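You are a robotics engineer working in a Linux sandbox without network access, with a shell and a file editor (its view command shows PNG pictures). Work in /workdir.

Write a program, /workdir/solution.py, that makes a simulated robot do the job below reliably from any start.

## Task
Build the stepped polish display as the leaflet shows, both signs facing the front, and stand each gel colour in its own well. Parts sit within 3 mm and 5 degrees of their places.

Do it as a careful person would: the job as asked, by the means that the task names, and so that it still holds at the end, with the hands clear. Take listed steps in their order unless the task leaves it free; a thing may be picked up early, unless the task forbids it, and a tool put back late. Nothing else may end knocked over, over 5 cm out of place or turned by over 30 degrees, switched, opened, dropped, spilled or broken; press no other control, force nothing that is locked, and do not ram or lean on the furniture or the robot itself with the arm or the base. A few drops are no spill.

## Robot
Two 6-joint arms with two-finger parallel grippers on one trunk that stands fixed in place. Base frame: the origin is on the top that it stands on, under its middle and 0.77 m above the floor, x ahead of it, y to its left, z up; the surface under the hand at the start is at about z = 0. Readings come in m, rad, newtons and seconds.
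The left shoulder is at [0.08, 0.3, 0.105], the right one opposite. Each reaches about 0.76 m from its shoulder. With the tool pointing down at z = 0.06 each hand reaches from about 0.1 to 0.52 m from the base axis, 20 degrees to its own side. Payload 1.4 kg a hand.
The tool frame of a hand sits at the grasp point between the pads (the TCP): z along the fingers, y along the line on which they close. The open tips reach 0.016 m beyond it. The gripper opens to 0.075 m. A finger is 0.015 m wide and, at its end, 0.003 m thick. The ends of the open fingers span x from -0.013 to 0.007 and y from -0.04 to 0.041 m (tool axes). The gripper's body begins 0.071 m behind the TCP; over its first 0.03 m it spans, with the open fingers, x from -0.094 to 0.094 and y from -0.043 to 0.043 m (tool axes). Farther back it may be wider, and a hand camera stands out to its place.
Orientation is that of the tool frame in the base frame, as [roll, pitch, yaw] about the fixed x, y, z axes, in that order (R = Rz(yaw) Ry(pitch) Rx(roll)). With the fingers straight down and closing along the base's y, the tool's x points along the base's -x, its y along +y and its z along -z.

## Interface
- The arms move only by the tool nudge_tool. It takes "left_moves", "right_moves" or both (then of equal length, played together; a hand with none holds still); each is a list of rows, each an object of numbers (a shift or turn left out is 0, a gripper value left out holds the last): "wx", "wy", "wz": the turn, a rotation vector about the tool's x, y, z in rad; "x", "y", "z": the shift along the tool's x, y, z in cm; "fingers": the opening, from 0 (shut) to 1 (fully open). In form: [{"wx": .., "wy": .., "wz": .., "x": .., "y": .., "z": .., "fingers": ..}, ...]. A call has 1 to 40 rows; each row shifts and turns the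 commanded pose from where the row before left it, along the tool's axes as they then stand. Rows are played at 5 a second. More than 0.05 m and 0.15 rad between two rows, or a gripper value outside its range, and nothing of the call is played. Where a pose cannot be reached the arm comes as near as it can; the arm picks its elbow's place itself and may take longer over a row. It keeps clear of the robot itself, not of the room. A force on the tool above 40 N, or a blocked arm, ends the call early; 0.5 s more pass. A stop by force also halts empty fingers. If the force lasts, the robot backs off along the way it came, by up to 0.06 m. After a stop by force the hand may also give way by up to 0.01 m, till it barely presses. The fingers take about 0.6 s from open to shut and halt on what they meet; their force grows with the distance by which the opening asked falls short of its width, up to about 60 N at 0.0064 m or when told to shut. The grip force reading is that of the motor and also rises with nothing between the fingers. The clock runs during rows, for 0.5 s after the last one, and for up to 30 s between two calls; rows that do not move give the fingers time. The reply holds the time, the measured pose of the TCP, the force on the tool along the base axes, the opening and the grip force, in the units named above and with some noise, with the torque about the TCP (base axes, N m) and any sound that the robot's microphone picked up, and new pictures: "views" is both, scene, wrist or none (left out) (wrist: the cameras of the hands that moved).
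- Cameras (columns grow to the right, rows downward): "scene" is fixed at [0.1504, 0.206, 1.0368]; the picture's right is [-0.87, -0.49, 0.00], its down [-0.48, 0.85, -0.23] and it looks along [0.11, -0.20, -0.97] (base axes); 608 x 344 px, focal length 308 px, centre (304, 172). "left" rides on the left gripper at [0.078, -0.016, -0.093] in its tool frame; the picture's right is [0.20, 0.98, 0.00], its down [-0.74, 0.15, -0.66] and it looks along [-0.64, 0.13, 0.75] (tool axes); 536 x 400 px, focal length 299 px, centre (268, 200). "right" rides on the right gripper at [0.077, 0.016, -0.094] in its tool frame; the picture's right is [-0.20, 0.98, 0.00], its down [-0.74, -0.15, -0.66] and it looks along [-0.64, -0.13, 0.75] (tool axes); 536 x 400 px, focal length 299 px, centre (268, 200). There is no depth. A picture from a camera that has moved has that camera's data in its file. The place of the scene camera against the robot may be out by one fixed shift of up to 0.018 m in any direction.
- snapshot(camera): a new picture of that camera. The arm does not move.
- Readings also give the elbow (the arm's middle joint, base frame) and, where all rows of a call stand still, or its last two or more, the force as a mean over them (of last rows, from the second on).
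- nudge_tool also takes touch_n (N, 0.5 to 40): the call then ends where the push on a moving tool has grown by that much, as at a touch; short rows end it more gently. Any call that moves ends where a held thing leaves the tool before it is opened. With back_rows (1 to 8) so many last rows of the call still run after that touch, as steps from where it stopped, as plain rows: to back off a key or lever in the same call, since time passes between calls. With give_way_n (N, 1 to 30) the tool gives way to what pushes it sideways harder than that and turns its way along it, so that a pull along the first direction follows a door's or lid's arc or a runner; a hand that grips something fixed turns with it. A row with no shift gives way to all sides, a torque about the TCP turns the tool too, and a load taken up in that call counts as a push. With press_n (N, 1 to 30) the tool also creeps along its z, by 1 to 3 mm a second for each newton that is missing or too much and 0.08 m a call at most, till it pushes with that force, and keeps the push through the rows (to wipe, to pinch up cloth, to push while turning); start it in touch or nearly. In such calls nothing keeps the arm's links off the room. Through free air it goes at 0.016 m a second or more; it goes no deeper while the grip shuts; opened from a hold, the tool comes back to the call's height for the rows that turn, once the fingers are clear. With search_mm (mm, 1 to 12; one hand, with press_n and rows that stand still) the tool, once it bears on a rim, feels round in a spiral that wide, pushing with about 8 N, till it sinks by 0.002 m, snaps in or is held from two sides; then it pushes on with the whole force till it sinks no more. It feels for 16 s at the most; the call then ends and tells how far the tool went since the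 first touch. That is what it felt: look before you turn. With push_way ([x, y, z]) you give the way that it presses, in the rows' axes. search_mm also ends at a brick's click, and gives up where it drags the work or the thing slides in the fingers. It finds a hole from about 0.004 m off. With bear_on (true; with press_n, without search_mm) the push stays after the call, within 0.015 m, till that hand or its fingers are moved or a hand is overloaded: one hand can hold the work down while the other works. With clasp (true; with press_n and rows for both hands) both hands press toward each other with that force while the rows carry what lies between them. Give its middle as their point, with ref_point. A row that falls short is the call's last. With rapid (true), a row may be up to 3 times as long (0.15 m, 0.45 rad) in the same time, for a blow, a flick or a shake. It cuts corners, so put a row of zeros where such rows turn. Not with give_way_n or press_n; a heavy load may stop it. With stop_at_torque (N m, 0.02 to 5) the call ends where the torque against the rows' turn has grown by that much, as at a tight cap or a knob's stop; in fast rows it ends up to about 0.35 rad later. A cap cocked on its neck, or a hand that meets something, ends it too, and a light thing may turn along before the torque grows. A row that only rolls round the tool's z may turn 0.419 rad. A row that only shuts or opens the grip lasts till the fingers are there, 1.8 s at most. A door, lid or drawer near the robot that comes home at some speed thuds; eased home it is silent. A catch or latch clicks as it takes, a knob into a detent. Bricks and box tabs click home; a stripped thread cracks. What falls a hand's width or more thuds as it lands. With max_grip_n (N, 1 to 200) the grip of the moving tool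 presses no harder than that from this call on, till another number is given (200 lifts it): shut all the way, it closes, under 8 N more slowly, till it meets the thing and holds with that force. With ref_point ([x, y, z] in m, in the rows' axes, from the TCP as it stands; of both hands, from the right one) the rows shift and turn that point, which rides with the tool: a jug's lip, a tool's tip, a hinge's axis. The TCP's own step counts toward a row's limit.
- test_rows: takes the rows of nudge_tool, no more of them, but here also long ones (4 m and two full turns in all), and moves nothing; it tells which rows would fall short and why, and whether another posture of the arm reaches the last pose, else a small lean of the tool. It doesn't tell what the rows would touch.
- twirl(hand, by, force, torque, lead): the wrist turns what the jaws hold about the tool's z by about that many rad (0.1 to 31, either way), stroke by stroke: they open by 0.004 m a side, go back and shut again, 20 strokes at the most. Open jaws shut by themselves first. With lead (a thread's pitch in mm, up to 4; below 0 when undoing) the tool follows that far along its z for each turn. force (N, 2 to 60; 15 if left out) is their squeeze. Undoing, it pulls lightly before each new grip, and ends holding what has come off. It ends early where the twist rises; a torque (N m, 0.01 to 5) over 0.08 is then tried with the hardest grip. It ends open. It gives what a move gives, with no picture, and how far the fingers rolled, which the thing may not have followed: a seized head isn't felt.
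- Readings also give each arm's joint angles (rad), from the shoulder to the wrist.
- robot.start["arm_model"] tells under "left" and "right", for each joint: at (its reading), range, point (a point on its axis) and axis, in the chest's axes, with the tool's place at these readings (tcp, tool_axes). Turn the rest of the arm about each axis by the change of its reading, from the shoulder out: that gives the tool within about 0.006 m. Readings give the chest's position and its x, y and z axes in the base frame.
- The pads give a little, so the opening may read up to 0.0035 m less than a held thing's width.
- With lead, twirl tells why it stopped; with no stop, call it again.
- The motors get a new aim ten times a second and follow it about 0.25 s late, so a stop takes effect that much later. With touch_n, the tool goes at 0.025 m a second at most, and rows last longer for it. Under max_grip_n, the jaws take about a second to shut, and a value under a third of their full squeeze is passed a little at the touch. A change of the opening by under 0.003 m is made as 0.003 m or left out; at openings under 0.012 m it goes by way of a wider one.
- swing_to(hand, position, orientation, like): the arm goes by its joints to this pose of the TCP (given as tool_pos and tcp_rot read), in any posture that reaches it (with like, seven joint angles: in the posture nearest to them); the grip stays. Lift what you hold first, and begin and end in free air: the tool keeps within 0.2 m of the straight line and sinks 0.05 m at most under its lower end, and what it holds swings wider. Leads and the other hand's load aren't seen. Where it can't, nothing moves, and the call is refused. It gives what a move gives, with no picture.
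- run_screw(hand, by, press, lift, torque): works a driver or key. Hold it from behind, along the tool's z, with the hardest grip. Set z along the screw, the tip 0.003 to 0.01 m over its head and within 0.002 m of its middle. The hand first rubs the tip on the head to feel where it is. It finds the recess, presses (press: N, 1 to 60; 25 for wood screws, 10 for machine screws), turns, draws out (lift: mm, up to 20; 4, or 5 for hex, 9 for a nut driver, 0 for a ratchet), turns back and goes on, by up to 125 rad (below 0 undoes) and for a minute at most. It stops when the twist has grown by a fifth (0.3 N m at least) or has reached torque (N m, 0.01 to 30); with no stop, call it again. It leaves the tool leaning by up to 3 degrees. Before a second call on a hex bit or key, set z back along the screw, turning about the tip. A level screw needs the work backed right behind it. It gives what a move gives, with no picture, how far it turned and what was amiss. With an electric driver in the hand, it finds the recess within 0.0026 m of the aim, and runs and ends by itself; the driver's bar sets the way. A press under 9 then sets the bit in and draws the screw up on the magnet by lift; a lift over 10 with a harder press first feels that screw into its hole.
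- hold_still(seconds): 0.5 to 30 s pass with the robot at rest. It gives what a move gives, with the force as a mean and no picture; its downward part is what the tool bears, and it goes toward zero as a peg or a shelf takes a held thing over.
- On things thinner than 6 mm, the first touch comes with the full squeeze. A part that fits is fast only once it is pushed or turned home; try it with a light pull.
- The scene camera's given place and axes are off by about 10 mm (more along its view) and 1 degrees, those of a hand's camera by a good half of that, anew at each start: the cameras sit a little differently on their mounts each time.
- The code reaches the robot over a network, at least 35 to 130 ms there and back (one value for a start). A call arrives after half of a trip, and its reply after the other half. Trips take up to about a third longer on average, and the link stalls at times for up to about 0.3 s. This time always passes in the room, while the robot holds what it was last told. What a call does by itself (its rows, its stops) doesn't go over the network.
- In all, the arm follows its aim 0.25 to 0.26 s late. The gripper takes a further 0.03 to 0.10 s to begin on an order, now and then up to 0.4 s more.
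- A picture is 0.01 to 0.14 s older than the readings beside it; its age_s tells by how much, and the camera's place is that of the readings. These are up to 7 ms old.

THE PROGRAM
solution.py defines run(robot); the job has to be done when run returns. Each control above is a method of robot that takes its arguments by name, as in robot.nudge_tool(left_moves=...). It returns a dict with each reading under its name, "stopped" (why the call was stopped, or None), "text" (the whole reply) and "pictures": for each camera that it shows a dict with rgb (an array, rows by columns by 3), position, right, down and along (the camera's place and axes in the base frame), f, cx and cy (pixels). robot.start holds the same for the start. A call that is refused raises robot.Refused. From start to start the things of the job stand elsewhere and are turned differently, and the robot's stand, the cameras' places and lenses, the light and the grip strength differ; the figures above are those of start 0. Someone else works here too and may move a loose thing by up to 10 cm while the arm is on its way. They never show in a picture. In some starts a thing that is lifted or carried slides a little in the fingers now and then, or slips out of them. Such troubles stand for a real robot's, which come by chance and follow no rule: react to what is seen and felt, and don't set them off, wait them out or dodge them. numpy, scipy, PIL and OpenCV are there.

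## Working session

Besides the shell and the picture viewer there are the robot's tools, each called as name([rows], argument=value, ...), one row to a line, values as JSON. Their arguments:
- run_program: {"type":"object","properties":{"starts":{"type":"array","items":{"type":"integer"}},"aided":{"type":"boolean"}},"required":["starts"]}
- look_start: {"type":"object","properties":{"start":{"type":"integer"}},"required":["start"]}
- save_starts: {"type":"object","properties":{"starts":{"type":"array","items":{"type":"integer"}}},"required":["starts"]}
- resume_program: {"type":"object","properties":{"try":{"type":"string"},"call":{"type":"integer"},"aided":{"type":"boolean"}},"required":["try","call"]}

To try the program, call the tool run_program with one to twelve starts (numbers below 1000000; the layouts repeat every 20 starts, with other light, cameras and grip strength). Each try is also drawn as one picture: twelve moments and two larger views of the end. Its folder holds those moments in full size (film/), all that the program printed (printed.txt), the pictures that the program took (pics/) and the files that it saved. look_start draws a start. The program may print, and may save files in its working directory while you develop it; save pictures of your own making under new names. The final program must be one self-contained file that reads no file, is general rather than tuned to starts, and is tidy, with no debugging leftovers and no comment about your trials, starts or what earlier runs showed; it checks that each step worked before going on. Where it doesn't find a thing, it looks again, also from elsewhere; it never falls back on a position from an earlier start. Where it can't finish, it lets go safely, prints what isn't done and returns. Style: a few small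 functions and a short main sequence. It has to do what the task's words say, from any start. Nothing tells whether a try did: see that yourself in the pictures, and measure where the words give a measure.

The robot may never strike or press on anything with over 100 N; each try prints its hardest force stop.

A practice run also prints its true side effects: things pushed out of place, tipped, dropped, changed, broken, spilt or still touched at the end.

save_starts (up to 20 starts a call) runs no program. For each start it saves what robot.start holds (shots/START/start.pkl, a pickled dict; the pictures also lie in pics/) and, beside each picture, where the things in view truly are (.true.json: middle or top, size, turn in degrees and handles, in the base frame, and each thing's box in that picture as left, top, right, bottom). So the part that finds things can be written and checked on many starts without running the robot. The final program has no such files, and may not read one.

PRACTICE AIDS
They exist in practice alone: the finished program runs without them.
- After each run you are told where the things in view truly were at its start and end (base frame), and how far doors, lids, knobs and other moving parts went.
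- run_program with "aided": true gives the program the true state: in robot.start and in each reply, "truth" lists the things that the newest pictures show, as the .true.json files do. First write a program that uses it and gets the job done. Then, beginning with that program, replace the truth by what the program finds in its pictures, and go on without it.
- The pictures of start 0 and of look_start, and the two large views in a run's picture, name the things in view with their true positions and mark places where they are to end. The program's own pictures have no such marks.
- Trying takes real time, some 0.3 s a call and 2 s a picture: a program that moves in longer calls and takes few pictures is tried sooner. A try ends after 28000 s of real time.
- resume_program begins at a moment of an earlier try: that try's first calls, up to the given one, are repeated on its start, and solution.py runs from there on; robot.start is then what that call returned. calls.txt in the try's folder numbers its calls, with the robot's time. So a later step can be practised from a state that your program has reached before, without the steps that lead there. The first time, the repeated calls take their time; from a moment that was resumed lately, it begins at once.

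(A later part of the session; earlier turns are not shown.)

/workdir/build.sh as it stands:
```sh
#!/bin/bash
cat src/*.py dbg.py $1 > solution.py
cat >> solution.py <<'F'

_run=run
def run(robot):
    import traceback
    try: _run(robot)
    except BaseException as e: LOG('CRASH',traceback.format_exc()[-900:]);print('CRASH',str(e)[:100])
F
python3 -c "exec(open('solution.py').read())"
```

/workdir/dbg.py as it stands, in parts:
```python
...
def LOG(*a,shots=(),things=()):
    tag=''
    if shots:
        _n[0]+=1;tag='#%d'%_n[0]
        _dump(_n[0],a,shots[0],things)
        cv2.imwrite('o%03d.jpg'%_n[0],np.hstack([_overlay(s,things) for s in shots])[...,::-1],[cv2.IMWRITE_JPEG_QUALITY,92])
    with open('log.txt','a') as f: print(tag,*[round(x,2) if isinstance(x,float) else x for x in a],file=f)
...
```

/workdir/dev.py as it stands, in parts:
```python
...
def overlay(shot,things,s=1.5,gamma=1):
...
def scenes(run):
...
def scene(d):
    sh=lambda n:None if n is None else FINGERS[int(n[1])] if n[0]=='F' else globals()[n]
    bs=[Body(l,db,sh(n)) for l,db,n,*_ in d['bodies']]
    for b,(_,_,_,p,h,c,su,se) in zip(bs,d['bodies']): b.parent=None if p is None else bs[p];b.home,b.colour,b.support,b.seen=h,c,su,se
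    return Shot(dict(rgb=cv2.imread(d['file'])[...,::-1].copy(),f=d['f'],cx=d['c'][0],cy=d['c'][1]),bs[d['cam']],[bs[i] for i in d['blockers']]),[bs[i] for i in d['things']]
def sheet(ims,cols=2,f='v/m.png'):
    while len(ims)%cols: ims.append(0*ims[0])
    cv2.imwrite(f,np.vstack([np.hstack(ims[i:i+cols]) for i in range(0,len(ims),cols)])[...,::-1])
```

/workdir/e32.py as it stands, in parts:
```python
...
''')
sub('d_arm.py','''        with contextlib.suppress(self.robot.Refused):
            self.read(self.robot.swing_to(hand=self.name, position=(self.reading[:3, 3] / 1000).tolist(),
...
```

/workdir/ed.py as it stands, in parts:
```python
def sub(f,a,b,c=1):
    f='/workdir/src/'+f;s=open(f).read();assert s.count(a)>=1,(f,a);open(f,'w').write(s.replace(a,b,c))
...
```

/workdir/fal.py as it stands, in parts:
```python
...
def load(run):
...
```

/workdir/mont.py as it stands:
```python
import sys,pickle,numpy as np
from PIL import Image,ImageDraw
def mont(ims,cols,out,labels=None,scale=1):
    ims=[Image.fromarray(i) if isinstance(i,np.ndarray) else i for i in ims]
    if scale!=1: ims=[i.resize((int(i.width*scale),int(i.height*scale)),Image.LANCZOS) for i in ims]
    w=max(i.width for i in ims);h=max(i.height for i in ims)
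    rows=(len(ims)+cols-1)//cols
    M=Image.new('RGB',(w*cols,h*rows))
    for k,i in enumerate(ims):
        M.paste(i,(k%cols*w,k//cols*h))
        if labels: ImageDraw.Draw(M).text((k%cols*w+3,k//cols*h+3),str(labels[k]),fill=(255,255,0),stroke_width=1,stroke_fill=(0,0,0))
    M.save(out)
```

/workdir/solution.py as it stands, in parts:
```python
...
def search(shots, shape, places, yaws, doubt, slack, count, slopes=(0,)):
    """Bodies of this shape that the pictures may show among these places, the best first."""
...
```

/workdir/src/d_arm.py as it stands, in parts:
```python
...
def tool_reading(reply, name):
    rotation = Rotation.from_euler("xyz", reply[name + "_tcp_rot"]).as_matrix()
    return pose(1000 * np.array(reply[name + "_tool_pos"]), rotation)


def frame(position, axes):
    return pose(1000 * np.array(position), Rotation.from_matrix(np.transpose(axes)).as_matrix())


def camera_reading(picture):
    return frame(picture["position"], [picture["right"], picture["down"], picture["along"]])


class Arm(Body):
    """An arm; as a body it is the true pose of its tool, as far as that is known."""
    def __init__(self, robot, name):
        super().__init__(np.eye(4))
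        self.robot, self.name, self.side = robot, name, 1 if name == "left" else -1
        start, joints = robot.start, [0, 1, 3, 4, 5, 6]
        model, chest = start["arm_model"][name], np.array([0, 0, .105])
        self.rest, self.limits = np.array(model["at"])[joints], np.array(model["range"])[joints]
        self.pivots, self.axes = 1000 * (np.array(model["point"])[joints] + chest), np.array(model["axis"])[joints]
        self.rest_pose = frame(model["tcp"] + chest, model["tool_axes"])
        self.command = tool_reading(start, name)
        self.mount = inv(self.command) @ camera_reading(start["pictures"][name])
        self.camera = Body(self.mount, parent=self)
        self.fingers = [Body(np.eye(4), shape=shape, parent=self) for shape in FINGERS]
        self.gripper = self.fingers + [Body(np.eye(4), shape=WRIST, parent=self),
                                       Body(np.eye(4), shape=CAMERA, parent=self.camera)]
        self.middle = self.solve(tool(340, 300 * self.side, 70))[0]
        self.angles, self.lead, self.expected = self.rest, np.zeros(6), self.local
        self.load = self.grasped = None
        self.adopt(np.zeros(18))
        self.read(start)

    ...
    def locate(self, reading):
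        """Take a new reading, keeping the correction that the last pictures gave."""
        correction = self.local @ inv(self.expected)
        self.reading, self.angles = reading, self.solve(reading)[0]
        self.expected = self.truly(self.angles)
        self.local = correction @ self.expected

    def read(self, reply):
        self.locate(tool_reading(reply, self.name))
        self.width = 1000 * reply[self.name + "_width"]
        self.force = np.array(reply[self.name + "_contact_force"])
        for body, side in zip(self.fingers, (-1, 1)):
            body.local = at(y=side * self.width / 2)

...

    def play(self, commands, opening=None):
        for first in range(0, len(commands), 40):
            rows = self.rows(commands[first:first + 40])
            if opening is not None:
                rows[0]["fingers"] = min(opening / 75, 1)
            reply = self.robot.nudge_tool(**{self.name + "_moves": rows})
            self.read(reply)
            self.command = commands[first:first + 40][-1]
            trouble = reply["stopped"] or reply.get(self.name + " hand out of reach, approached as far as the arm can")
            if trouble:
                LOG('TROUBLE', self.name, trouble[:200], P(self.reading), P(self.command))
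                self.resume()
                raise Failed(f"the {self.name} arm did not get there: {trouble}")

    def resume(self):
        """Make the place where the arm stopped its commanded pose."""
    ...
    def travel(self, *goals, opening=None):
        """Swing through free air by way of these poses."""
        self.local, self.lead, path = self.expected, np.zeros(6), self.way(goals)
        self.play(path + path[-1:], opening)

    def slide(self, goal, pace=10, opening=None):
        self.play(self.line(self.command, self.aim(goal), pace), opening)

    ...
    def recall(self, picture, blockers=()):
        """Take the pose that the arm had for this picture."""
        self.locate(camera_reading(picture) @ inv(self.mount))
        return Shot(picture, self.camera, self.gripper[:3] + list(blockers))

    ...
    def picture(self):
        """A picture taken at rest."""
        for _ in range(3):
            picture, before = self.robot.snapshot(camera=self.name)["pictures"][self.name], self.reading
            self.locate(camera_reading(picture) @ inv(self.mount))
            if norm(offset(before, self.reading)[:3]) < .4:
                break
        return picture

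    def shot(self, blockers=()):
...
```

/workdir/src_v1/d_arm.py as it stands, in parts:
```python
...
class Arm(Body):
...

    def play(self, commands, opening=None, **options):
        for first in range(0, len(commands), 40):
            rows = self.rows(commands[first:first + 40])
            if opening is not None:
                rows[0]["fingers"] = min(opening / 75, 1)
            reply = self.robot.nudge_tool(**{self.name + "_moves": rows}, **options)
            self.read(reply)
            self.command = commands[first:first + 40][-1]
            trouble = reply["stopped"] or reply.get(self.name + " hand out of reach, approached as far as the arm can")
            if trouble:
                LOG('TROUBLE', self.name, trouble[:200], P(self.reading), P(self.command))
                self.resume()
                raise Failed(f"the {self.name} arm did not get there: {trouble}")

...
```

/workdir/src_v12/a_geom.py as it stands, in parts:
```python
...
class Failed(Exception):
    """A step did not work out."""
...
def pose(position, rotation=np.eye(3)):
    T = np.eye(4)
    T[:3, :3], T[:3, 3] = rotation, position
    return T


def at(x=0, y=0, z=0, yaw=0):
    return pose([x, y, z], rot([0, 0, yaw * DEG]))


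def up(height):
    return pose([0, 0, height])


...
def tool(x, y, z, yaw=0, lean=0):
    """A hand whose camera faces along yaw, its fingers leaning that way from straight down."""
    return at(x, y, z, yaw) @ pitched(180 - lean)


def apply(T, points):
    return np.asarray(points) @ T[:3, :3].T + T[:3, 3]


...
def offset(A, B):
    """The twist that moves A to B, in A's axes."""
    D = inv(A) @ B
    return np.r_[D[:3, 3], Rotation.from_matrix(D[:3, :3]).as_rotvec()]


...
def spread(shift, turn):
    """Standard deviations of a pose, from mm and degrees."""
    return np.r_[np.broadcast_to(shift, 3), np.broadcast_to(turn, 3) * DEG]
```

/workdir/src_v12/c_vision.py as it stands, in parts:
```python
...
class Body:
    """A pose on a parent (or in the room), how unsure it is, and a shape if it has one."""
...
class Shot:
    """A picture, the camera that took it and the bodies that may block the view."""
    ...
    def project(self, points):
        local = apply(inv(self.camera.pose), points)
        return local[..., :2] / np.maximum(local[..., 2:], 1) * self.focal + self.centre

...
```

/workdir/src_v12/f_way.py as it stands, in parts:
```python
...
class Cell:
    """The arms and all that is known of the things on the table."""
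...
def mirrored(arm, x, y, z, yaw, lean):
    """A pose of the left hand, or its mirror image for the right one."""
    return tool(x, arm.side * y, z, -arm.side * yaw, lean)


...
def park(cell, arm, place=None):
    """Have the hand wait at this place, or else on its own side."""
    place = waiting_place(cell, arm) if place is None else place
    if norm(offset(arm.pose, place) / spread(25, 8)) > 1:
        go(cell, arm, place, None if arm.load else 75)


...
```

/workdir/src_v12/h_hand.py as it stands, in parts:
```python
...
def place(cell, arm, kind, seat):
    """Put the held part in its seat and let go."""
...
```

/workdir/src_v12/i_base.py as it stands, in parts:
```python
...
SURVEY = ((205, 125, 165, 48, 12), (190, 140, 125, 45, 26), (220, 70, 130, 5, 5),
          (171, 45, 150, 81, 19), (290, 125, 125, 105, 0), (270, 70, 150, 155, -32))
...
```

```bash
cd /workdir && cat > t21.py <<'E'
from dev import *
S=scenes('063_start206')
ims=[]
for k in range(78,150):
    d=S.get(k)
    if d and d['text']=='align':
        shot,things=scene(d);part=things[-1];base=things[0];arm=shot.camera.parent
        j=json.load(open(d['file'][:-4]+'.json'));cam=camera_reading(j)
        rd=cam@inv(shot.camera.local)
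        seat=base.pose@at(0,77,141)
        rel=inv(seat)@part.pose
        rr=rd@inv(arm.pose)@part.pose
        print(k,'seen far',apply(rel,[-95,0,0]),'near',apply(rel,[95,0,0]),' read far',apply(rr,[-95,0,0]),'near',apply(rr,[95,0,0]),'panel',offset(things[1].home,things[1].local)/spread(1,1))
        if k in (84,87,93,105,114,129):
            u=shot.project(apply(part.pose,[[-95,0,10]]))[0]*6;im=overlay(shot,things,6,.6);u=u.astype(int)
            ims.append(cv2.rotate(im[max(0,u[1]-200):u[1]+200,u[0]-260:u[0]+260],cv2.ROTATE_180))
sheet(ims,3)
E
OMP_NUM_THREADS=1 timeout 200 python3 -u t21.py; awk '/===== header/{c++} c>=1' runs/063_start206/log.txt | cut -c1-150 | tail -n +121 | grep -v "held\|align\|watch" | head -70
```

```text
78 seen far [-93.25   2.37  43.4 ] near [96.75  3.19 44.26]  read far [332.83 139.28 193.7 ] near [346.21 -50.08 185.51] panel [ 0.01 -0.03  0.04  0.03 -0.04 -0.01]
81 seen far [-92.02  -4.8   37.36] near [97.92 -4.53 42.26]  read far [325.23 137.79 187.93] near [337.84 -51.74 183.53] panel [ 0.   -0.06 -0.01  0.03 -0.14 -0.02]
84 seen far [-94.35  -4.43  19.91] near [95.59 -3.87 24.53]  read far [327.48 139.39 170.66] near [339.64 -50.15 165.5 ] panel [-0.01 -0.08 -0.01 -0.   -0.26 -0.01]
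87 seen far [-93.68  -0.65  20.07] near [96.27 -0.42 24.46]  read far [330.8  138.33 170.97] near [342.93 -51.21 165.78] panel [-0.   -0.08 -0.01  0.02 -0.04 -0.01]
90 seen far [-92.98  -1.7   20.  ] near [96.98 -1.29 23.9 ]  read far [329.76 137.76 170.74] near [342.12 -51.75 165.01] panel [-0.01 -0.11 -0.01  0.    0.   -0.01]
93 seen far [-92.51  -2.52  20.02] near [97.45 -1.94 23.78]  read far [328.21 137.55 170.57] near [340.88 -51.94 164.74] panel [-0.01 -0.11 -0.01  0.01 -0.16 -0.  ]
96 seen far [-92.83  -2.34  19.7 ] near [97.13 -1.7  23.37]  read far [329.07 137.85 170.47] near [341.72 -51.63 164.47] panel [-0.   -0.11 -0.01  0.01 -0.01 -0.01]
99 seen far [-92.57  -2.24  19.79] near [97.38 -1.51 24.03]  read far [329.66 137.05 170.33] near [342.05 -52.47 165.04] panel [ 0.   -0.06 -0.01  0.02 -0.03 -0.01]
102 seen far [-91.69  -2.29  19.4 ] near [98.26 -2.65 23.84]  read far [329.95 135.87 170.26] near [341.11 -53.73 165.22] panel [-0.   -0.11 -0.01  0.01  0.07 -0.01]
105 seen far [-91.18  -2.22  19.43] near [98.77 -2.77 23.83]  read far [329.06 135.42 170.32] near [340.33 -54.17 165.16] panel [-0.01 -0.08  0.01  0.02 -1.18 -0.01]
108 seen far [-88.87  -3.19  51.31] near [101.13  -3.06  51.04]  read far [329.2  133.   201.73] near [340.86 -56.41 192.53] panel [ 0.01 -0.06  0.02  0.02  0.   -0.01]
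111 seen far [-90.52  -3.87  40.9 ] near [99.44 -4.22 44.43]  read far [326.53 135.87 191.17] near [338.52 -53.66 185.24] panel [ 0.   -0.08 -0.01  0.03 -0.01 -0.01]
114 seen far [-95.63  -2.85  19.35] near [94.32 -3.39 23.29]  read far [328.52 141.28 170.29] near [339.84 -48.3  164.55] panel [ 0.01  0.01  0.01  0.03 -0.82 -0.02]
117 seen far [-95.66  -2.4   19.35] near [94.3  -2.66 22.98]  read far [329.59 141.37 170.25] near [341.25 -48.18 164.33] panel [-0.    0.    0.02  0.   -1.07 -0.01]
120 seen far [-95.78  -2.13  19.53] near [94.19 -2.08 22.73]  read far [329.8  141.36 170.35] near [341.55 -48.17 164.07] panel [-0.   -0.    0.01  0.01 -1.11 -0.01]
123 seen far [-94.57  -1.45  19.2 ] near [95.39 -1.78 23.04]  read far [329.02 140.39 169.93] near [340.89 -49.16 164.31] panel [ 0.   -0.06  0.    0.02 -0.57 -0.01]
126 seen far [-93.88  -2.59  19.65] near [96.1  -2.7  22.25]  read far [328.35 139.19 170.31] near [340.25 -50.31 163.42] panel [-0.01 -0.11 -0.01  0.02 -0.34 -0.01]
129 seen far [-94.44  -1.22  19.5 ] near [95.53 -1.2  22.88]  read far [330.62 139.03 170.18] near [342.27 -50.51 163.96] panel [ 0.01 -0.03  0.01  0.02 -0.46 -0.01]
132 seen far [-93.49  -1.11  19.4 ] near [96.47 -1.1  23.08]  read far [330.78 138.13 169.92] near [342.4  -51.43 164.1 ] panel [ 0.   -0.06 -0.    0.02 -0.26 -0.01]
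135 seen far [-92.67  -2.65  19.48] near [97.3  -2.82 22.83]  read far [328.05 137.9  169.94] near [340.06 -51.62 163.75] panel [ 0.   -0.07  0.    0.02 -0.43 -0.01]
138 seen far [-92.03  -5.04  49.83] near [97.97 -4.89 49.22]  read far [327.01 136.4  200.36] near [338.55 -52.99 190.55] panel [ 0.01 -0.06  0.01  0.03 -0.07 -0.02]
141 seen far [-91.    -5.43  36.14] near [98.89 -7.32 42.33]  read far [324.73 136.56 186.34] near [334.99 -53.13 182.76] panel [ 0.   -0.09 -0.02  0.03 -0.03 -0.02]
144 seen far [-95.92  -3.51  19.15] near [94.03 -2.97 23.44]  read far [327.81 142.07 170.05] near [340.23 -47.45 164.87] panel [ 0.01  0.04  0.01  0.02 -1.35 -0.01]
147 seen far [-96.78  -2.17  19.16] near [93.17 -1.33 23.6 ]  read far [330.02 142.79 169.68] near [342.56 -46.73 164.66] panel [ 0.01 -0.02 -0.02  0.01  0.13 -0.01]
       seen [ 0.31 -1.06  0.26]
     peck 1 20 [ 0.17 -0.2  -0.02] [-0.   0.6] [2.  1.8 1.9]
     peck 1 20 [-0.   -1.78 -0.27] [ 0.   -2.39] [ 0.5 -0.8 -0.1]
       seen [ 0.31 -2.61  0.34]
     peck 1 20 [ 0.    2.49 -0.24] [-0.  3.] [0.6 0.1 1.2]
    is [ 1.08 -4.95 50.26 -0.15  0.15  0.04]
    is [ 2.44 -6.33 39.93 -0.08 -1.73 -0.57]
     peck 1 30 [-0.58 -3.61 -5.06] [ 0.01 -4.  ] [ 0.4 -0.2  0.3]
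     peck -1 30 [-1.46 -4.34 -3.71] [-0.58 -4.  ] [0.9 0.3 0.1]
     peck 1 20 [-3.37 -0.22 -0.11] [0. 0.] [0.3 0.6 1.4]
       seen [-0.22 -3.5   0.18]
     peck 1 20 [-1.08 -1.28 -0.4 ] [ 0.  -0.7] [-0.1  0.4  0.2]
     peck 1 20 [-1.41  0.87 -0.46] [-0.    1.47] [0.7 0.5 1. ]
       seen [-0.18 -2.15  0.22]
     peck 1 20 [-1.22 -0.76 -0.03] [ 0.   -1.43] [0.4 0.9 1.4]
     peck 1 20 [-1.41 -0.65  0.07] [-0.    0.36] [1.8 1.6 1.7]
       seen [-0.16 -1.29  0.19]
     peck 1 20 [-0.07  0.65 -0.54] [-0.    1.25] [0.5 0.7 0.3]
     peck 1 20 [ 0.26 -1.71 -0.47] [ 0.   -2.46] [ 1.1 -0.2  0.2]
       seen [-0.16 -2.78  0.22]
     peck 1 20 [-0.43  1.01 -0.68] [-0.    2.44] [0.4 0.7 1.4]
     peck 1 20 [-0.76 -0.15 -0.18] [ 0.   -1.01] [ 1.5  0.8 -0.1]
       seen [-0.21 -2.76  0.21]
     peck 1 20 [-0.83 -1.47 -0.48] [ 0.   -1.19] [ 0.1 -0.4 -0.6]
     peck 1 20 [ 0.04  2.02 -0.52] [-0.    2.98] [-1.5 -0.5  0.2]
       seen [-0.24 -1.54  0.24]
     peck 1 20 [-0.12 -2.83 -0.16] [ 0.01 -3.29] [0.9 0.7 0.4]
     peck 1 20 [-1.26  2.27 -1.32] [-0.    1.81] [0.9 0.1 0.2]
     peck -1 20 [-1.61  1.79 -3.18] [-0.    2.27] [1.8 0.7 0.3]
     peck 1 10 [-1.11  0.69 -0.31] [-0.    2.43] [1.3 0.8 0.5]
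     peck 1 10 [-1.82  1.78 -0.02] [-1.4   2.43] [-0.1 -0.9 -1.5]
     peck 1 10 [-2.6   1.12  0.28] [-2.8   2.43] [-0.2  0.  -0.9]
     peck 1 10 [-3.47  1.34 -0.5 ] [-4.2   2.43] [ 0.1 -0.7 -1.3]
     peck 1 10 [-6.04  1.48 -0.67] [-5.6   2.42] [-2.2 -0.1  0. ]
     peck 1 10 [-6.61  0.92 -0.76] [-7.    2.42] [-0.5 -0.7 -0.4]
     peck 1 10 [-8.11  1.42 -0.52] [-8.4   2.42] [-1.1 -0.9 -1. ]
     peck 1 10 [-9.37  0.77 -1.02] [-9.8   2.42] [-0.7 -2.2 -1.8]
     peck 1 10 [-11.75   0.9   -0.68] [-11.2    2.41] [-0.8 -0.8 -1.8]
     peck 1 10 [-13.33   1.43  -0.66] [-12.6    2.41] [-0.7 -0.1  0. ]
     peck 1 10 [-13.33   1.43  -0.56] [-13.     2.41] [ 0.4 -0.7 -0.9]
     peck 1 10 [-13.24   1.71  -0.49] [-11.6    2.41] [ 0.1  0.1 -0.6]
     peck 1 10 [-12.34   2.76  -0.39] [-10.2    2.42] [-1.   0.5  0.3]
     peck 1 10 [-11.84   2.74  -0.79] [-8.8   2.42] [0.7 0.3 0.9]
     peck 1 10 [-10.46   2.42  -0.47] [-7.4   2.42] [0.9 0.6 0. ]
     peck 1 10 [-8.29  2.59 -0.44] [-6.    2.42] [ 0.3  0.8 -0.2]
     peck 1 10 [-6.92  2.95 -0.31] [-4.6   2.43] [ 0.1 -0.1  0.2]
     peck 1 10 [-5.14  2.52 -0.48] [-3.2   2.43] [0.7 0.3 0.4]
     peck 1 10 [-4.84  2.81 -0.66] [-1.8   2.43] [ 1.  -0.2  0. ]
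     peck 1 10 [-2.88  2.57 -0.27] [-0.4   2.43] [-0.3 -0.2  0.2]
     peck 1 10 [-1.7   2.54 -0.36] [1.   2.43] [1.  1.6 0.4]
     peck 1 10 [ 0.17  2.8  -0.53] [2.4  2.44] [ 1.4  0.6 -0.1]
     peck 1 10 [ 1.36  2.49 -0.5 ] [3.8  2.44] [ 0.  -0.1  0.3]
     peck 1 10 [ 3.24  2.56 -0.95] [5.2  2.44] [-0.2  0.7 -0.7]
     peck 1 10 [ 5.4   2.34 -3.37] [6.6  2.44] [1.  0.8 0. ]
     peck -1 10 [ 3.48  2.21 -3.59] [5.4  2.34] [-1.6 -1.4 -2.1]
   push [ 0.68  2.04 -0.28] [ 0.68  1.88 -0.22] [1.  0.7 0.7]
#161 free
   sits HEADER 0.95 165 0.34 [-0.    0.2   0.01 -0.02  0.01 -0.06]
   facing -0.02
 chose left -3.0 (237.1 37.4 205.0 y179.6 t145.0)
#162 view [0.0, 1.0, 0.92, 0.0, 0.97, 1.0, 0.82]
   sits HEADER 0.82 303 0.46 [-0.19  0.36  0.21  0.89 -0.   -0.  ]
   facing 0.81
 chose left -3.0 (237.0 34.6 205.0 y179.7 t145.0)
#163 view [0.0, 0.99, 0.96, 0.0, 1.0, 1.0, 0.83]
   sits HEADER 0.83 293 0.41 [-0.14  0.35  0.2   0.92 -0.   -0.  ]
   facing 0.79
 RESULT ok
```

View /workdir/v/m.png

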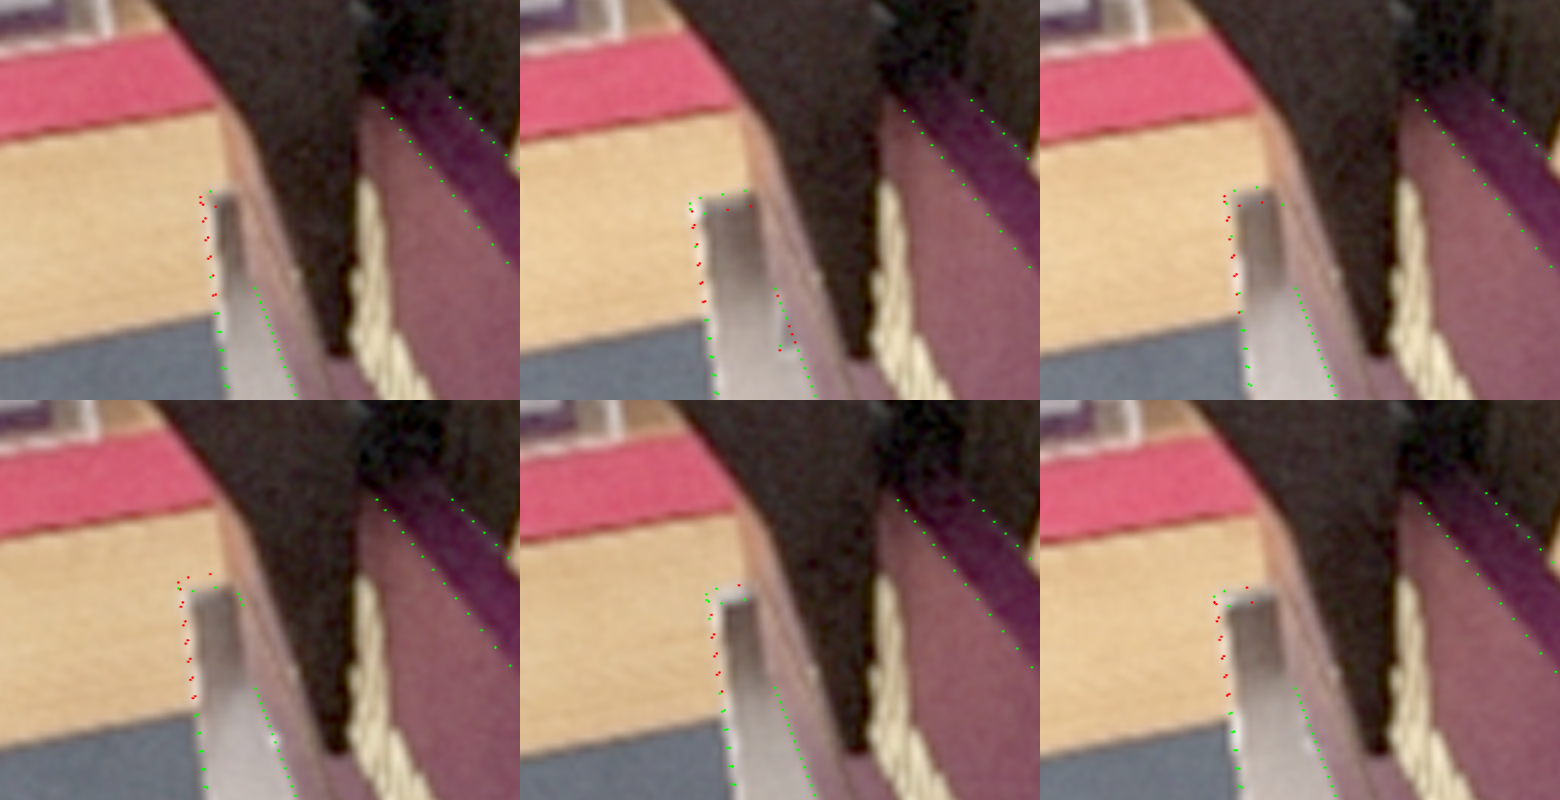

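```bash
cd /workdir && cat > ex28.py <<'E'

def run(robot):
    cell=Cell(robot)
    for arm in cell.arms:
        def cmp(tag):
            r0=arm.reading
            s=robot.snapshot(camera=arm.name);c1=camera_reading(s['pictures'][arm.name])@inv(arm.mount)
            h=robot.nudge_tool(**{arm.name+'_moves':[{}]*3},views='wrist');r1=tool_reading(h,arm.name);c2=camera_reading(h['pictures'][arm.name])@inv(arm.mount)
            f=lambda a,b:offset(a,b)/spread(1,1)
            LOG(arm.name,tag,'reply>snap',f(r0,c1),'reply>later reply',f(r0,r1),'same reply, tool>cam',f(r1,c2),arm.name+'_tool_pos' in s)
            arm.read(h)
        cmp('start')
        park(cell,arm);cmp('park')
        arm.travel(mirrored(arm,*SURVEY[0]));cmp('view')
        park(cell,arm)
        if arm.name=='right':
            arm.travel(tool(334,33,200,90,35));cmp('header')
            arm.slide(up(-6)@arm.pose,2.3);cmp('down')
            park(cell,arm)
E
./build.sh ex28.py
```

```text
(no output)
```

run_program(starts=[206,207,201], aided=true)

```text
start 206: the program ran to its end; ended at 34 s after 25 calls; force stops 0; side effects: none; picture: runs/064_start206/film.png
truly, at the start (base frame, m): display base middle [0.219, 0.047, 0.008], turned -70.0 degrees; header sign middle [0.268, -0.481, 0.029], turned -166.0 degrees; price sign middle [0.381, 0.356, 0.022], turned -86.0 degrees; bottle shelf middle [0.176, 0.345, 0.02], turned -85.0 degrees; bottle shelf middle [0.249, 0.347, 0.02], turned -87.0 degrees; bottle shelf middle [0.322, 0.349, 0.02], turned -86.0 degrees; side panel middle [0.264, -0.43, 0.087], turned -76.0 degrees; side panel middle [0.252, -0.382, 0.087], turned -76.0 degrees; pink gel polish middle [0.304, -0.214, 0.04], turned -90.0 degrees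; red gel polish middle [0.188, -0.272, 0.04], turned -90.0 degrees; orange gel polish middle [0.362, -0.156, 0.04], turned -90.0 degrees; yellow gel polish middle [0.246, -0.214, 0.04], turned -90.0 degrees; green gel polish middle [0.354, -0.27, 0.04], turned -86.0 degrees; teal gel polish middle [0.188, -0.156, 0.04], turned -90.0 degrees; blue gel polish middle [0.246, -0.272, 0.04], turned -90.0 degrees; purple gel polish middle [0.347, -0.207, 0.04], turned 171.0 degrees
truly, at the end (base frame, m): display base middle [0.219, 0.047, 0.008], turned -70.0 degrees; header sign middle [0.268, -0.481, 0.029], turned -166.0 degrees; bottle shelf middle [0.176, 0.345, 0.02], turned -85.0 degrees; bottle shelf middle [0.249, 0.347, 0.02], turned -87.0 degrees; bottle shelf middle [0.322, 0.349, 0.02], turned -86.0 degrees; side panel middle [0.264, -0.43, 0.087], turned -76.0 degrees; side panel middle [0.252, -0.382, 0.087], turned -76.0 degrees; pink gel polish middle [0.304, -0.214, 0.04], turned -90.0 degrees; red gel polish middle [0.188, -0.272, 0.04], turned -90.0 degrees; orange gel polish middle [0.362, -0.156, 0.04], turned -90.0 degrees; yellow gel polish middle [0.246, -0.214, 0.04], turned -90.0 degrees; green gel polish middle [0.354, -0.27, 0.04], turned -86.0 degrees; teal gel polish middle [0.188, -0.156, 0.04], turned -90.0 degrees; blue gel polish middle [0.246, -0.272, 0.04], turned -90.0 degrees; purple gel polish middle [0.347, -0.207, 0.04], turned 171.0 degrees; white gel polish middle [0.246, -0.156, 0.04], turned -90.0 degrees

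start 207: the program ran to its end; ended at 34 s after 25 calls; force stops 0; side effects: none; picture: runs/064_start207/film.png
truly, at the start (base frame, m): display base middle [0.31, -0.004, 0.008], turned 94.0 degrees; header sign middle [0.274, -0.51, 0.029], turned 180.0 degrees; price sign middle [0.381, 0.291, 0.022], turned -88.0 degrees; bottle shelf middle [0.176, 0.285, 0.02], turned -87.0 degrees; bottle shelf middle [0.249, 0.286, 0.02], turned -89.0 degrees; bottle shelf middle [0.322, 0.286, 0.02], turned -87.0 degrees; side panel middle [0.282, -0.46, 0.087], turned -90.0 degrees; side panel middle [0.282, -0.41, 0.087], turned -90.0 degrees; pink gel polish middle [0.308, -0.26, 0.04], turned -89.0 degrees; orange gel polish middle [0.365, -0.201, 0.04], turned -89.0 degrees; yellow gel polish middle [0.25, -0.261, 0.04], turned -89.0 degrees; green gel polish middle [0.367, -0.317, 0.04], turned -89.0 degrees; teal gel polish middle [0.191, -0.204, 0.04], turned -89.0 degrees; blue gel polish middle [0.251, -0.319, 0.04], turned -89.0 degrees; purple gel polish middle [0.366, -0.259, 0.04], turned -89.0 degrees; white gel polish middle [0.249, -0.203, 0.04], turned -89.0 degrees
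truly, at the end (base frame, m): display base middle [0.31, -0.004, 0.008], turned 94.0 degrees; header sign middle [0.274, -0.51, 0.029], turned 180.0 degrees; price sign middle [0.381, 0.291, 0.022], turned -88.0 degrees; bottle shelf middle [0.176, 0.285, 0.02], turned -87.0 degrees; bottle shelf middle [0.249, 0.286, 0.02], turned -89.0 degrees; bottle shelf middle [0.322, 0.286, 0.02], turned -87.0 degrees; side panel middle [0.282, -0.46, 0.087], turned -90.0 degrees; side panel middle [0.282, -0.41, 0.087], turned -90.0 degrees; pink gel polish middle [0.308, -0.26, 0.04], turned -89.0 degrees; orange gel polish middle [0.365, -0.201, 0.04], turned -89.0 degrees; yellow gel polish middle [0.25, -0.261, 0.04], turned -89.0 degrees; green gel polish middle [0.367, -0.317, 0.04], turned -89.0 degrees; teal gel polish middle [0.191, -0.204, 0.04], turned -89.0 degrees; blue gel polish middle [0.251, -0.319, 0.04], turned -89.0 degrees; purple gel polish middle [0.366, -0.259, 0.04], turned -89.0 degrees; white gel polish middle [0.249, -0.203, 0.04], turned -89.0 degrees

start 201: the program ran to its end; ended at 33 s after 25 calls; force stops 0; side effects: none; picture: runs/064_start201/film.png
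truly, at the start (base frame, m): display base middle [0.22, -0.035, 0.008], turned 84.0 degrees; header sign middle [0.239, -0.575, 0.029], turned -165.0 degrees; price sign middle [0.38, 0.257, 0.022], turned -89.0 degrees; bottle shelf middle [0.175, 0.255, 0.02], turned -88.0 degrees; bottle shelf middle [0.248, 0.253, 0.02], turned -90.0 degrees; bottle shelf middle [0.321, 0.252, 0.02], turned -88.0 degrees; side panel middle [0.233, -0.524, 0.087], turned -75.0 degrees; side panel middle [0.22, -0.476, 0.087], turned -75.0 degrees; pink gel polish middle [0.307, -0.307, 0.04], turned -88.0 degrees; red gel polish middle [0.193, -0.37, 0.04], turned -88.0 degrees; orange gel polish middle [0.363, -0.247, 0.04], turned -88.0 degrees; yellow gel polish middle [0.249, -0.31, 0.04], turned -88.0 degrees; green gel polish middle [0.36, -0.375, 0.04], turned -15.0 degrees; teal gel polish middle [0.189, -0.254, 0.04], turned -88.0 degrees; blue gel polish middle [0.251, -0.368, 0.04], turned -88.0 degrees; purple gel polish middle [0.365, -0.305, 0.04], turned -88.0 degrees
truly, at the end (base frame, m): display base middle [0.22, -0.035, 0.008], turned 84.0 degrees; header sign middle [0.239, -0.575, 0.029], turned -165.0 degrees; price sign middle [0.38, 0.257, 0.022], turned -89.0 degrees; bottle shelf middle [0.175, 0.255, 0.02], turned -88.0 degrees; bottle shelf middle [0.248, 0.253, 0.02], turned -90.0 degrees; bottle shelf middle [0.321, 0.252, 0.02], turned -88.0 degrees; side panel middle [0.233, -0.524, 0.087], turned -75.0 degrees; side panel middle [0.22, -0.476, 0.087], turned -75.0 degrees; pink gel polish middle [0.307, -0.307, 0.04], turned -88.0 degrees; red gel polish middle [0.193, -0.37, 0.04], turned -88.0 degrees; orange gel polish middle [0.363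, -0.247, 0.04], turned -88.0 degrees; yellow gel polish middle [0.249, -0.31, 0.04], turned -88.0 degrees; green gel polish middle [0.36, -0.375, 0.04], turned -15.0 degrees; teal gel polish middle [0.189, -0.254, 0.04], turned -88.0 degrees; blue gel polish middle [0.251, -0.368, 0.04], turned -88.0 degrees; purple gel polish middle [0.365, -0.305, 0.04], turned -88.0 degrees
```

```bash
cd /workdir && cp final_v1.py solution.py; cat runs/064_start*/log.txt | cut -c1-230
```

```text
 left start reply>snap [ 0.   -0.02  0.01  0.    0.    0.02] reply>later reply [ 0.   -0.1   0.   -0.    0.    0.13] same reply, tool>cam [ 0.01 -0.03  0.01  0.01  0.01 -0.11] False
 left park reply>snap [ 0.15  0.22  0.51 -0.07  0.01 -0.03] reply>later reply [ 0.04  0.    0.09  0.   -0.    0.  ] same reply, tool>cam [ 0.11  0.23  0.42 -0.07  0.01 -0.03] False
 left view reply>snap [ 0.13  0.7   0.3  -0.06 -0.09 -0.07] reply>later reply [ 0.  0.  0.  0. -0. -0.] same reply, tool>cam [ 0.12  0.71  0.29 -0.07 -0.1  -0.08] False
 right start reply>snap [ 0.    0.12 -0.09 -0.    0.   -0.02] reply>later reply [ 0.   0.1 -0.  -0.   0.   0. ] same reply, tool>cam [ 0.    0.02 -0.09 -0.    0.   -0.01] False
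 right park reply>snap [ 0.6  -0.12 -0.41 -0.02  0.08 -0.02] reply>later reply [-0.02  0.1   0.01 -0.   -0.    0.  ] same reply, tool>cam [ 0.61 -0.1  -0.4  -0.02  0.08 -0.03] False
 right view reply>snap [ 0.4   0.8   0.25  0.02  0.06 -0.05] reply>later reply [0. 0. 0. 0. 0. 0.] same reply, tool>cam [ 0.4   0.81  0.25  0.02  0.06 -0.05] False
 right header reply>snap [ 0.31  0.94 -0.14  0.02  0.09 -0.04] reply>later reply [ 0.08 -0.1  -0.06  0.   -0.   -0.  ] same reply, tool>cam [ 0.24  0.93 -0.23  0.02  0.08 -0.04] False
 right down reply>snap [ 0.37  0.92  0.01 -0.01  0.09 -0.09] reply>later reply [ 0.06 -0.1   0.08 -0.   -0.    0.  ] same reply, tool>cam [ 0.32  1.03 -0.06 -0.02  0.09 -0.09] False
 left start reply>snap [-0.01 -0.25  0.    0.01 -0.    0.03] reply>later reply [-0.  -0.2  0.  -0.   0.   0. ] same reply, tool>cam [-0.01 -0.06  0.    0.01  0.    0.03] False
 left park reply>snap [ 0.26  0.4   0.39  0.05 -0.03  0.03] reply>later reply [-0.  0.  0.  0. -0.  0.] same reply, tool>cam [ 0.17  0.41  0.43  0.06 -0.03  0.04] False
 left view reply>snap [ 0.21  0.98  0.22  0.02 -0.03  0.01] reply>later reply [ 0.  0.  0.  0. -0.  0.] same reply, tool>cam [ 0.2   0.98  0.21  0.01 -0.03  0.01] False
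 right start reply>snap [-0.03  0.15 -0.01 -0.01 -0.01 -0.03] reply>later reply [-0.01  0.2   0.1   0.    0.   -0.06] same reply, tool>cam [-0.02 -0.04 -0.11 -0.01 -0.01  0.02] False
 right park reply>snap [ 0.54  0.12 -0.59 -0.01 -0.05  0.08] reply>later reply [-0.02 -0.1  -0.1   0.11 -0.   -0.  ] same reply, tool>cam [ 0.52  0.22 -0.58 -0.12 -0.05  0.07] False
 right view reply>snap [ 0.11  0.93 -0.34 -0.03 -0.01  0.07] reply>later reply [-0. -0.  0. -0.  0. -0.] same reply, tool>cam [ 0.11  0.91 -0.34 -0.03 -0.    0.07] False
 right header reply>snap [-0.39  1.72 -1.01  0.03 -0.06  0.01] reply>later reply [ 0.05 -0.1  -0.28  0.11  0.    0.  ] same reply, tool>cam [-0.43  1.63 -0.9  -0.06 -0.08  0.03] False
 right down reply>snap [ 0.    1.66 -0.37 -0.08 -0.06  0.05] reply>later reply [ 0.06 -0.    0.08 -0.   -0.   -0.  ] same reply, tool>cam [-0.04  1.68 -0.44 -0.09 -0.06  0.05] False
 left start reply>snap [-0.01 -0.24  0.1   0.   -0.    0.02] reply>later reply [-0.   -0.2   0.   -0.    0.    0.06] same reply, tool>cam [-0.02 -0.05  0.09  0.01 -0.01 -0.03] False
 left park reply>snap [-0.58 -0.42 -0.27 -0.   -0.02  0.02] reply>later reply [-0.03 -0.39  0.12  0.04 -0.    0.11] same reply, tool>cam [-0.66 -0.17 -0.34 -0.04 -0.02 -0.05] False
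 left view reply>snap [-0.79 -0.4   0.01 -0.03 -0.07 -0.01] reply>later reply [ 0.05 -0.07 -0.11  0.02 -0.06  0.11] same reply, tool>cam [-0.82 -0.78  0.1  -0.05 -0.02 -0.04] False
 right start reply>snap [ 0.    0.14  0.01 -0.    0.01 -0.02] reply>later reply [0.   0.2  0.   0.   0.11 0.  ] same reply, tool>cam [ 0.   -0.06  0.01 -0.   -0.11 -0.02] False
 right park reply>snap [ 0.56 -0.5   0.29  0.01 -0.05 -0.04] reply>later reply [ 0.04  0.    0.09  0.   -0.   -0.  ] same reply, tool>cam [ 0.53 -0.49  0.2   0.01 -0.04 -0.04] False
 right view reply>snap [-0.03 -1.29 -0.26  0.01  0.03 -0.04] reply>later reply [ 0.  0.  0. -0. -0. -0.] same reply, tool>cam [-0.07 -1.28 -0.37  0.01  0.02 -0.04] False
 right header reply>snap [ 1.23 -1.71  0.15 -0.01  0.   -0.03] reply>later reply [-0.06  0.   -0.08 -0.    0.   -0.  ] same reply, tool>cam [ 1.28 -1.81  0.22 -0.01 -0.   -0.03] False
 right down reply>snap [ 1.31 -2.07  0.03 -0.04  0.09 -0.01] reply>later reply [ 0.11 -0.    0.16  0.03  0.11  0.05] same reply, tool>cam [ 1.22 -2.05 -0.11 -0.08 -0.01 -0.05] False
```

```bash
cd /workdir && cat > e33.py <<'E'
from ed import *
sub('d_arm.py','''def camera_reading(picture):
    return frame(picture["position"], [picture["right"], picture["down"], picture["along"]])


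''','')
sub('d_arm.py','''        self.command = tool_reading(start, name)
        self.mount = inv(self.command) @ camera_reading(start["pictures"][name])
        self.camera = Body(self.mount, parent=self)
''','''        self.command, view = tool_reading(start, name), start["pictures"][name]
        lens = frame(view["position"], [view["right"], view["down"], view["along"]])
        self.camera = Body(inv(self.command) @ lens, parent=self)
''')
sub('d_arm.py','''    def play(self, commands, opening=None):
''','''    def play(self, commands, opening=None, **options):
''')
sub('d_arm.py','''            reply = self.robot.nudge_tool(**{self.name + "_moves": rows})
''','''            reply = self.robot.nudge_tool(**{self.name + "_moves": rows}, **options)
''')
sub('d_arm.py','''                raise Failed(f"the {self.name} arm did not get there: {trouble}")
''','''                raise Failed(f"the {self.name} arm did not get there: {trouble}")
        return reply
''')
sub('d_arm.py','''        self.locate(camera_reading(picture) @ inv(self.mount))
        return Shot(''','''        self.locate(picture["reading"])
        return Shot(''')
sub('d_arm.py','''        """A picture taken at rest."""
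        for _ in range(3):
            picture, before = self.robot.snapshot(camera=self.name)["pictures"][self.name], self.reading
            self.locate(camera_reading(picture) @ inv(self.mount))
            if norm(offset(before, self.reading)[:3]) < .4:
                break
        return picture
''','''        """A picture taken at rest, with the tool's reading: the moves go by that too, not by the camera's place."""
        reply = self.play([self.command], views="wrist")
        return dict(reply["pictures"][self.name], reading=self.reading)
''')
E
python3 e33.py && grep -n "mount\|camera_reading\|snapshot" src/*.py; ./build.sh empty.py
```

```text
(no output)
```

run_program(starts=[206,201], aided=true)

```text
start 206: the program ran to its end; ended at 1128 s after 693 calls; force stops 0; side effects: none; picture: runs/065_start206/film.png
truly, at the start (base frame, m): display base middle [0.219, 0.047, 0.008], turned -70.0 degrees; header sign middle [0.268, -0.481, 0.029], turned -166.0 degrees; price sign middle [0.381, 0.356, 0.022], turned -86.0 degrees; bottle shelf middle [0.176, 0.345, 0.02], turned -85.0 degrees; bottle shelf middle [0.249, 0.347, 0.02], turned -87.0 degrees; bottle shelf middle [0.322, 0.349, 0.02], turned -86.0 degrees; side panel middle [0.264, -0.43, 0.087], turned -76.0 degrees; side panel middle [0.252, -0.382, 0.087], turned -76.0 degrees; pink gel polish middle [0.304, -0.214, 0.04], turned -90.0 degrees; red gel polish middle [0.188, -0.272, 0.04], turned -90.0 degrees; orange gel polish middle [0.362, -0.156, 0.04], turned -90.0 degrees; yellow gel polish middle [0.246, -0.214, 0.04], turned -90.0 degrees; green gel polish middle [0.354, -0.27, 0.04], turned -86.0 degrees; teal gel polish middle [0.188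, -0.156, 0.04], turned -90.0 degrees; blue gel polish middle [0.246, -0.272, 0.04], turned -90.0 degrees; purple gel polish middle [0.347, -0.207, 0.04], turned 171.0 degrees
truly, at the end (base frame, m): display base middle [0.255, 0.032, 0.008], turned -90.0 degrees; header sign middle [0.332, 0.033, 0.166], turned -90.0 degrees; price sign middle [0.168, 0.033, 0.024], turned -90.0 degrees; bottle shelf middle [0.206, 0.033, 0.034], turned 90.0 degrees; bottle shelf middle [0.252, 0.033, 0.059], turned 90.0 degrees; bottle shelf middle [0.298, 0.032, 0.084], turned 90.0 degrees; side panel middle [0.263, -0.062, 0.088], turned -90.0 degrees; side panel middle [0.263, 0.128, 0.088], turned -90.0 degrees; pink gel polish middle [0.206, 0.096, 0.066], turned -90.0 degrees; red gel polish middle [0.207, 0.054, 0.066], turned -45.0 degrees; orange gel polish middle [0.206, 0.013, 0.066], turned -105.0 degrees; yellow gel polish middle [0.205, -0.029, 0.066], turned -90.0 degrees; green gel polish middle [0.252, 0.097, 0.091], turned -71.0 degrees; teal gel polish middle [0.253, 0.055, 0.091], turned -120.0 degrees; blue gel polish middle [0.251, 0.012, 0.091], turned -75.0 degrees; purple gel polish middle [0.253, -0.029, 0.091], turned 157.0 degrees
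The display is finished.

start 201: the program ran to its end; ended at 1607 s after 725 calls; force stops 0; side effects: none; picture: runs/065_start201/film.png
truly, at the start (base frame, m): display base middle [0.22, -0.035, 0.008], turned 84.0 degrees; header sign middle [0.239, -0.575, 0.029], turned -165.0 degrees; price sign middle [0.38, 0.257, 0.022], turned -89.0 degrees; bottle shelf middle [0.175, 0.255, 0.02], turned -88.0 degrees; bottle shelf middle [0.248, 0.253, 0.02], turned -90.0 degrees; bottle shelf middle [0.321, 0.252, 0.02], turned -88.0 degrees; side panel middle [0.233, -0.524, 0.087], turned -75.0 degrees; side panel middle [0.22, -0.476, 0.087], turned -75.0 degrees; pink gel polish middle [0.307, -0.307, 0.04], turned -88.0 degrees; red gel polish middle [0.193, -0.37, 0.04], turned -88.0 degrees; orange gel polish middle [0.363, -0.247, 0.04], turned -88.0 degrees; yellow gel polish middle [0.249, -0.31, 0.04], turned -88.0 degrees; green gel polish middle [0.36, -0.375, 0.04], turned -15.0 degrees; teal gel polish middle [0.189, -0.254, 0.04], turned -88.0 degrees; blue gel polish middle [0.251, -0.368, 0.04], turned -88.0 degrees; purple gel polish middle [0.365, -0.305, 0.04], turned -88.0 degrees
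truly, at the end (base frame, m): display base middle [0.253, -0.039, 0.008], turned -90.0 degrees; header sign middle [0.33, -0.038, 0.166], turned -90.0 degrees; price sign middle [0.265, 0.205, 0.014], turned -82.0 degrees; bottle shelf middle [0.203, -0.039, 0.034], turned -90.0 degrees; bottle shelf middle [0.25, -0.039, 0.059], turned -90.0 degrees; bottle shelf middle [0.295, -0.038, 0.084], turned -90.0 degrees; side panel middle [0.261, -0.133, 0.089], turned -90.0 degrees; side panel middle [0.26, 0.057, 0.089], turned -90.0 degrees; pink gel polish middle [0.307, -0.307, 0.04], turned -88.0 degrees; red gel polish middle [0.193, -0.37, 0.04], turned -88.0 degrees; orange gel polish middle [0.363, -0.247, 0.04], turned -88.0 degrees; yellow gel polish middle [0.249, -0.31, 0.04], turned -88.0 degrees; green gel polish middle [0.36, -0.375, 0.04], turned -15.0 degrees; teal gel polish middle [0.189, -0.254, 0.04], turned -88.0 degrees; blue gel polish middle [0.251, -0.368, 0.04], turned -88.0 degrees; purple gel polish middle [0.365, -0.305, 0.04], turned -88.0 degrees
Stopped, because no grasp fits. Not done: price sign, white, grey, brown, black, green, teal, blue, purple, pink, red, orange, yellow
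```

```bash
cd /workdir && cp final_v1.py solution.py; cat > pc.py <<'E'
import sys,glob,re
for d in sorted(sum([glob.glob(f'/workdir/runs/{r}_start*') for r in sys.argv[1:]],[])):
    out=[];n=0;name=None
    for l in open(d+'/log.txt'):
        if '=====' in l:
            if name: out.append(f'{name}:{n}')
            name=''.join(w[0] for w in l.split('=====')[1].split()) if len(l.split())>2 else l.split()[1][:3];n=0
        n+='peck' in l
        if re.search('FAILED|TROUBLE|CRASH',l): out.append('['+l.strip()[:70]+']')
        if 'calibration' in l: out.append('cal max %.1f'%max(map(float,re.findall(r'[\d.]+',l))))
    print(d.split('/')[-1],*out,f'{name}:{n}')
E
python3 pc.py 065 063 056
```

```text
056_start54 cal max 1.6 lsp:21 rsp:2 fs:8 ms:2 bs:2 hs:35 ps:2 whi:1 gre:1 bro:2 bla:1 gre:1 tea:1 blu:1 pur:1 pin:1 red:1 ora:1 yel:1
056_start60 cal max 1.6 lsp:2 rsp:2 fs:3 [FAILED complete it is not where it was] ms:0 ms:2 bs:9 hs:6 ps:2 whi:1 gre:1 bro:1 bla:1 gre:1 tea:1 blu:1 pur:1 pin:1 red:1 ora:1 yel:1
056_start62 cal max 1.4 [FAILED complete the left side panel does not sit in its place] lsp:2 lsp:2 rsp:2 fs:2 ms:2 bs:2 hs:24 ps:7 whi:3 gre:1 bro:1 bla:1 gre:1 tea:1 blu:1 pur:1 pin:1 red:1 ora:1 yel:1
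056_start63 cal max 1.4 lsp:2 rsp:2 fs:2 ms:2 bs:18 hs:43 ps:7 whi:1 gre:1 bro:1 bla:1 gre:1 tea:1 blu:1 pur:1 pin:1 red:1 ora:1 yel:1
056_start64 cal max 1.3 lsp:2 rsp:2 fs:3 [FAILED complete it is not where it was] ms:0 ms:8 bs:2 hs:37 ps:2 whi:1 gre:1 bro:1 bla:1 gre:1 tea:1 blu:1 pur:1 pin:1 red:1 ora:1 yel:1
056_start65 cal max 1.5 lsp:2 rsp:2 fs:19 ms:9 bs:4 hs:37 ps:14 whi:1 gre:1 bro:1 bla:1 gre:1 tea:1 blu:1 pur:1 pin:1 red:1 ora:1 yel:1
056_start66 cal max 1.1 [FAILED complete the left side panel does not sit in its place] lsp:2 lsp:2 rsp:2 fs:2 ms:2 bs:2 [FAILED complete it did not go in] hs:178 hs:36 ps:2 whi:1 gre:1 bro:1 bla:1 gre:1 tea:1 blu:1 pur:1 pin:1 red:1 ora:1 yel:1
056_start67 cal max 1.6 [FAILED complete the left side panel does not sit in its place] lsp:2 lsp:2 [FAILED complete the right side panel does not sit in its place] rsp:2 rsp:2 fs:2 ms:3 bs:3 hs:34 [FAILED complete it did not go in] ps:48 ps:26 whi:1 gre:1 bro:1 bla:1 gre:1 tea:1 blu:1 pur:1 pin:1 red:1 ora:1 yel:1
056_start68 cal max 1.3 lsp:2 rsp:2 fs:4 ms:3 bs:3 hs:15 ps:2 whi:1 gre:1 bro:1 bla:1 gre:0
056_start69 cal max 1.7 lsp:2 rsp:2 fs:3 ms:2 bs:7 hs:6 ps:2 whi:1 gre:1 bro:1 bla:1 gre:1 tea:1 blu:1 pur:1 pin:1 red:1 ora:1 yel:1
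063_start206 cal max 1.0 [FAILED complete the left side panel does not sit in its place] lsp:2 lsp:2 rsp:2 fs:2 ms:2 bs:2 hs:78
065_start201 cal max 1.9 lsp:4 rsp:18 fs:2 [FAILED complete it is not where it was] ms:0 ms:2 bs:3 hs:38 [TROUBLE left stopped in row 14 (left hand): the held thing left the to] [FAILED complete the left arm did not get there: stopped in row 14 (lef] ps:0 [FAILED complete the fingers missed it] ps:0 [FAILED complete no grasp fits] ps:0 [FAILED complete no grasp fits] ps:0 [FAILED complete no grasp fits] ps:0 [FAILED complete the sign cannot be read where it was] ps:0 [FAILED complete no grasp fits] ps:0
065_start206 cal max 0.9 lsp:2 rsp:2 fs:3 ms:2 bs:2 hs:38 ps:2 whi:1 gre:1 bro:1 bla:1 gre:1 tea:1 blu:1 pur:2 pin:1 red:1 ora:1 yel:1
```

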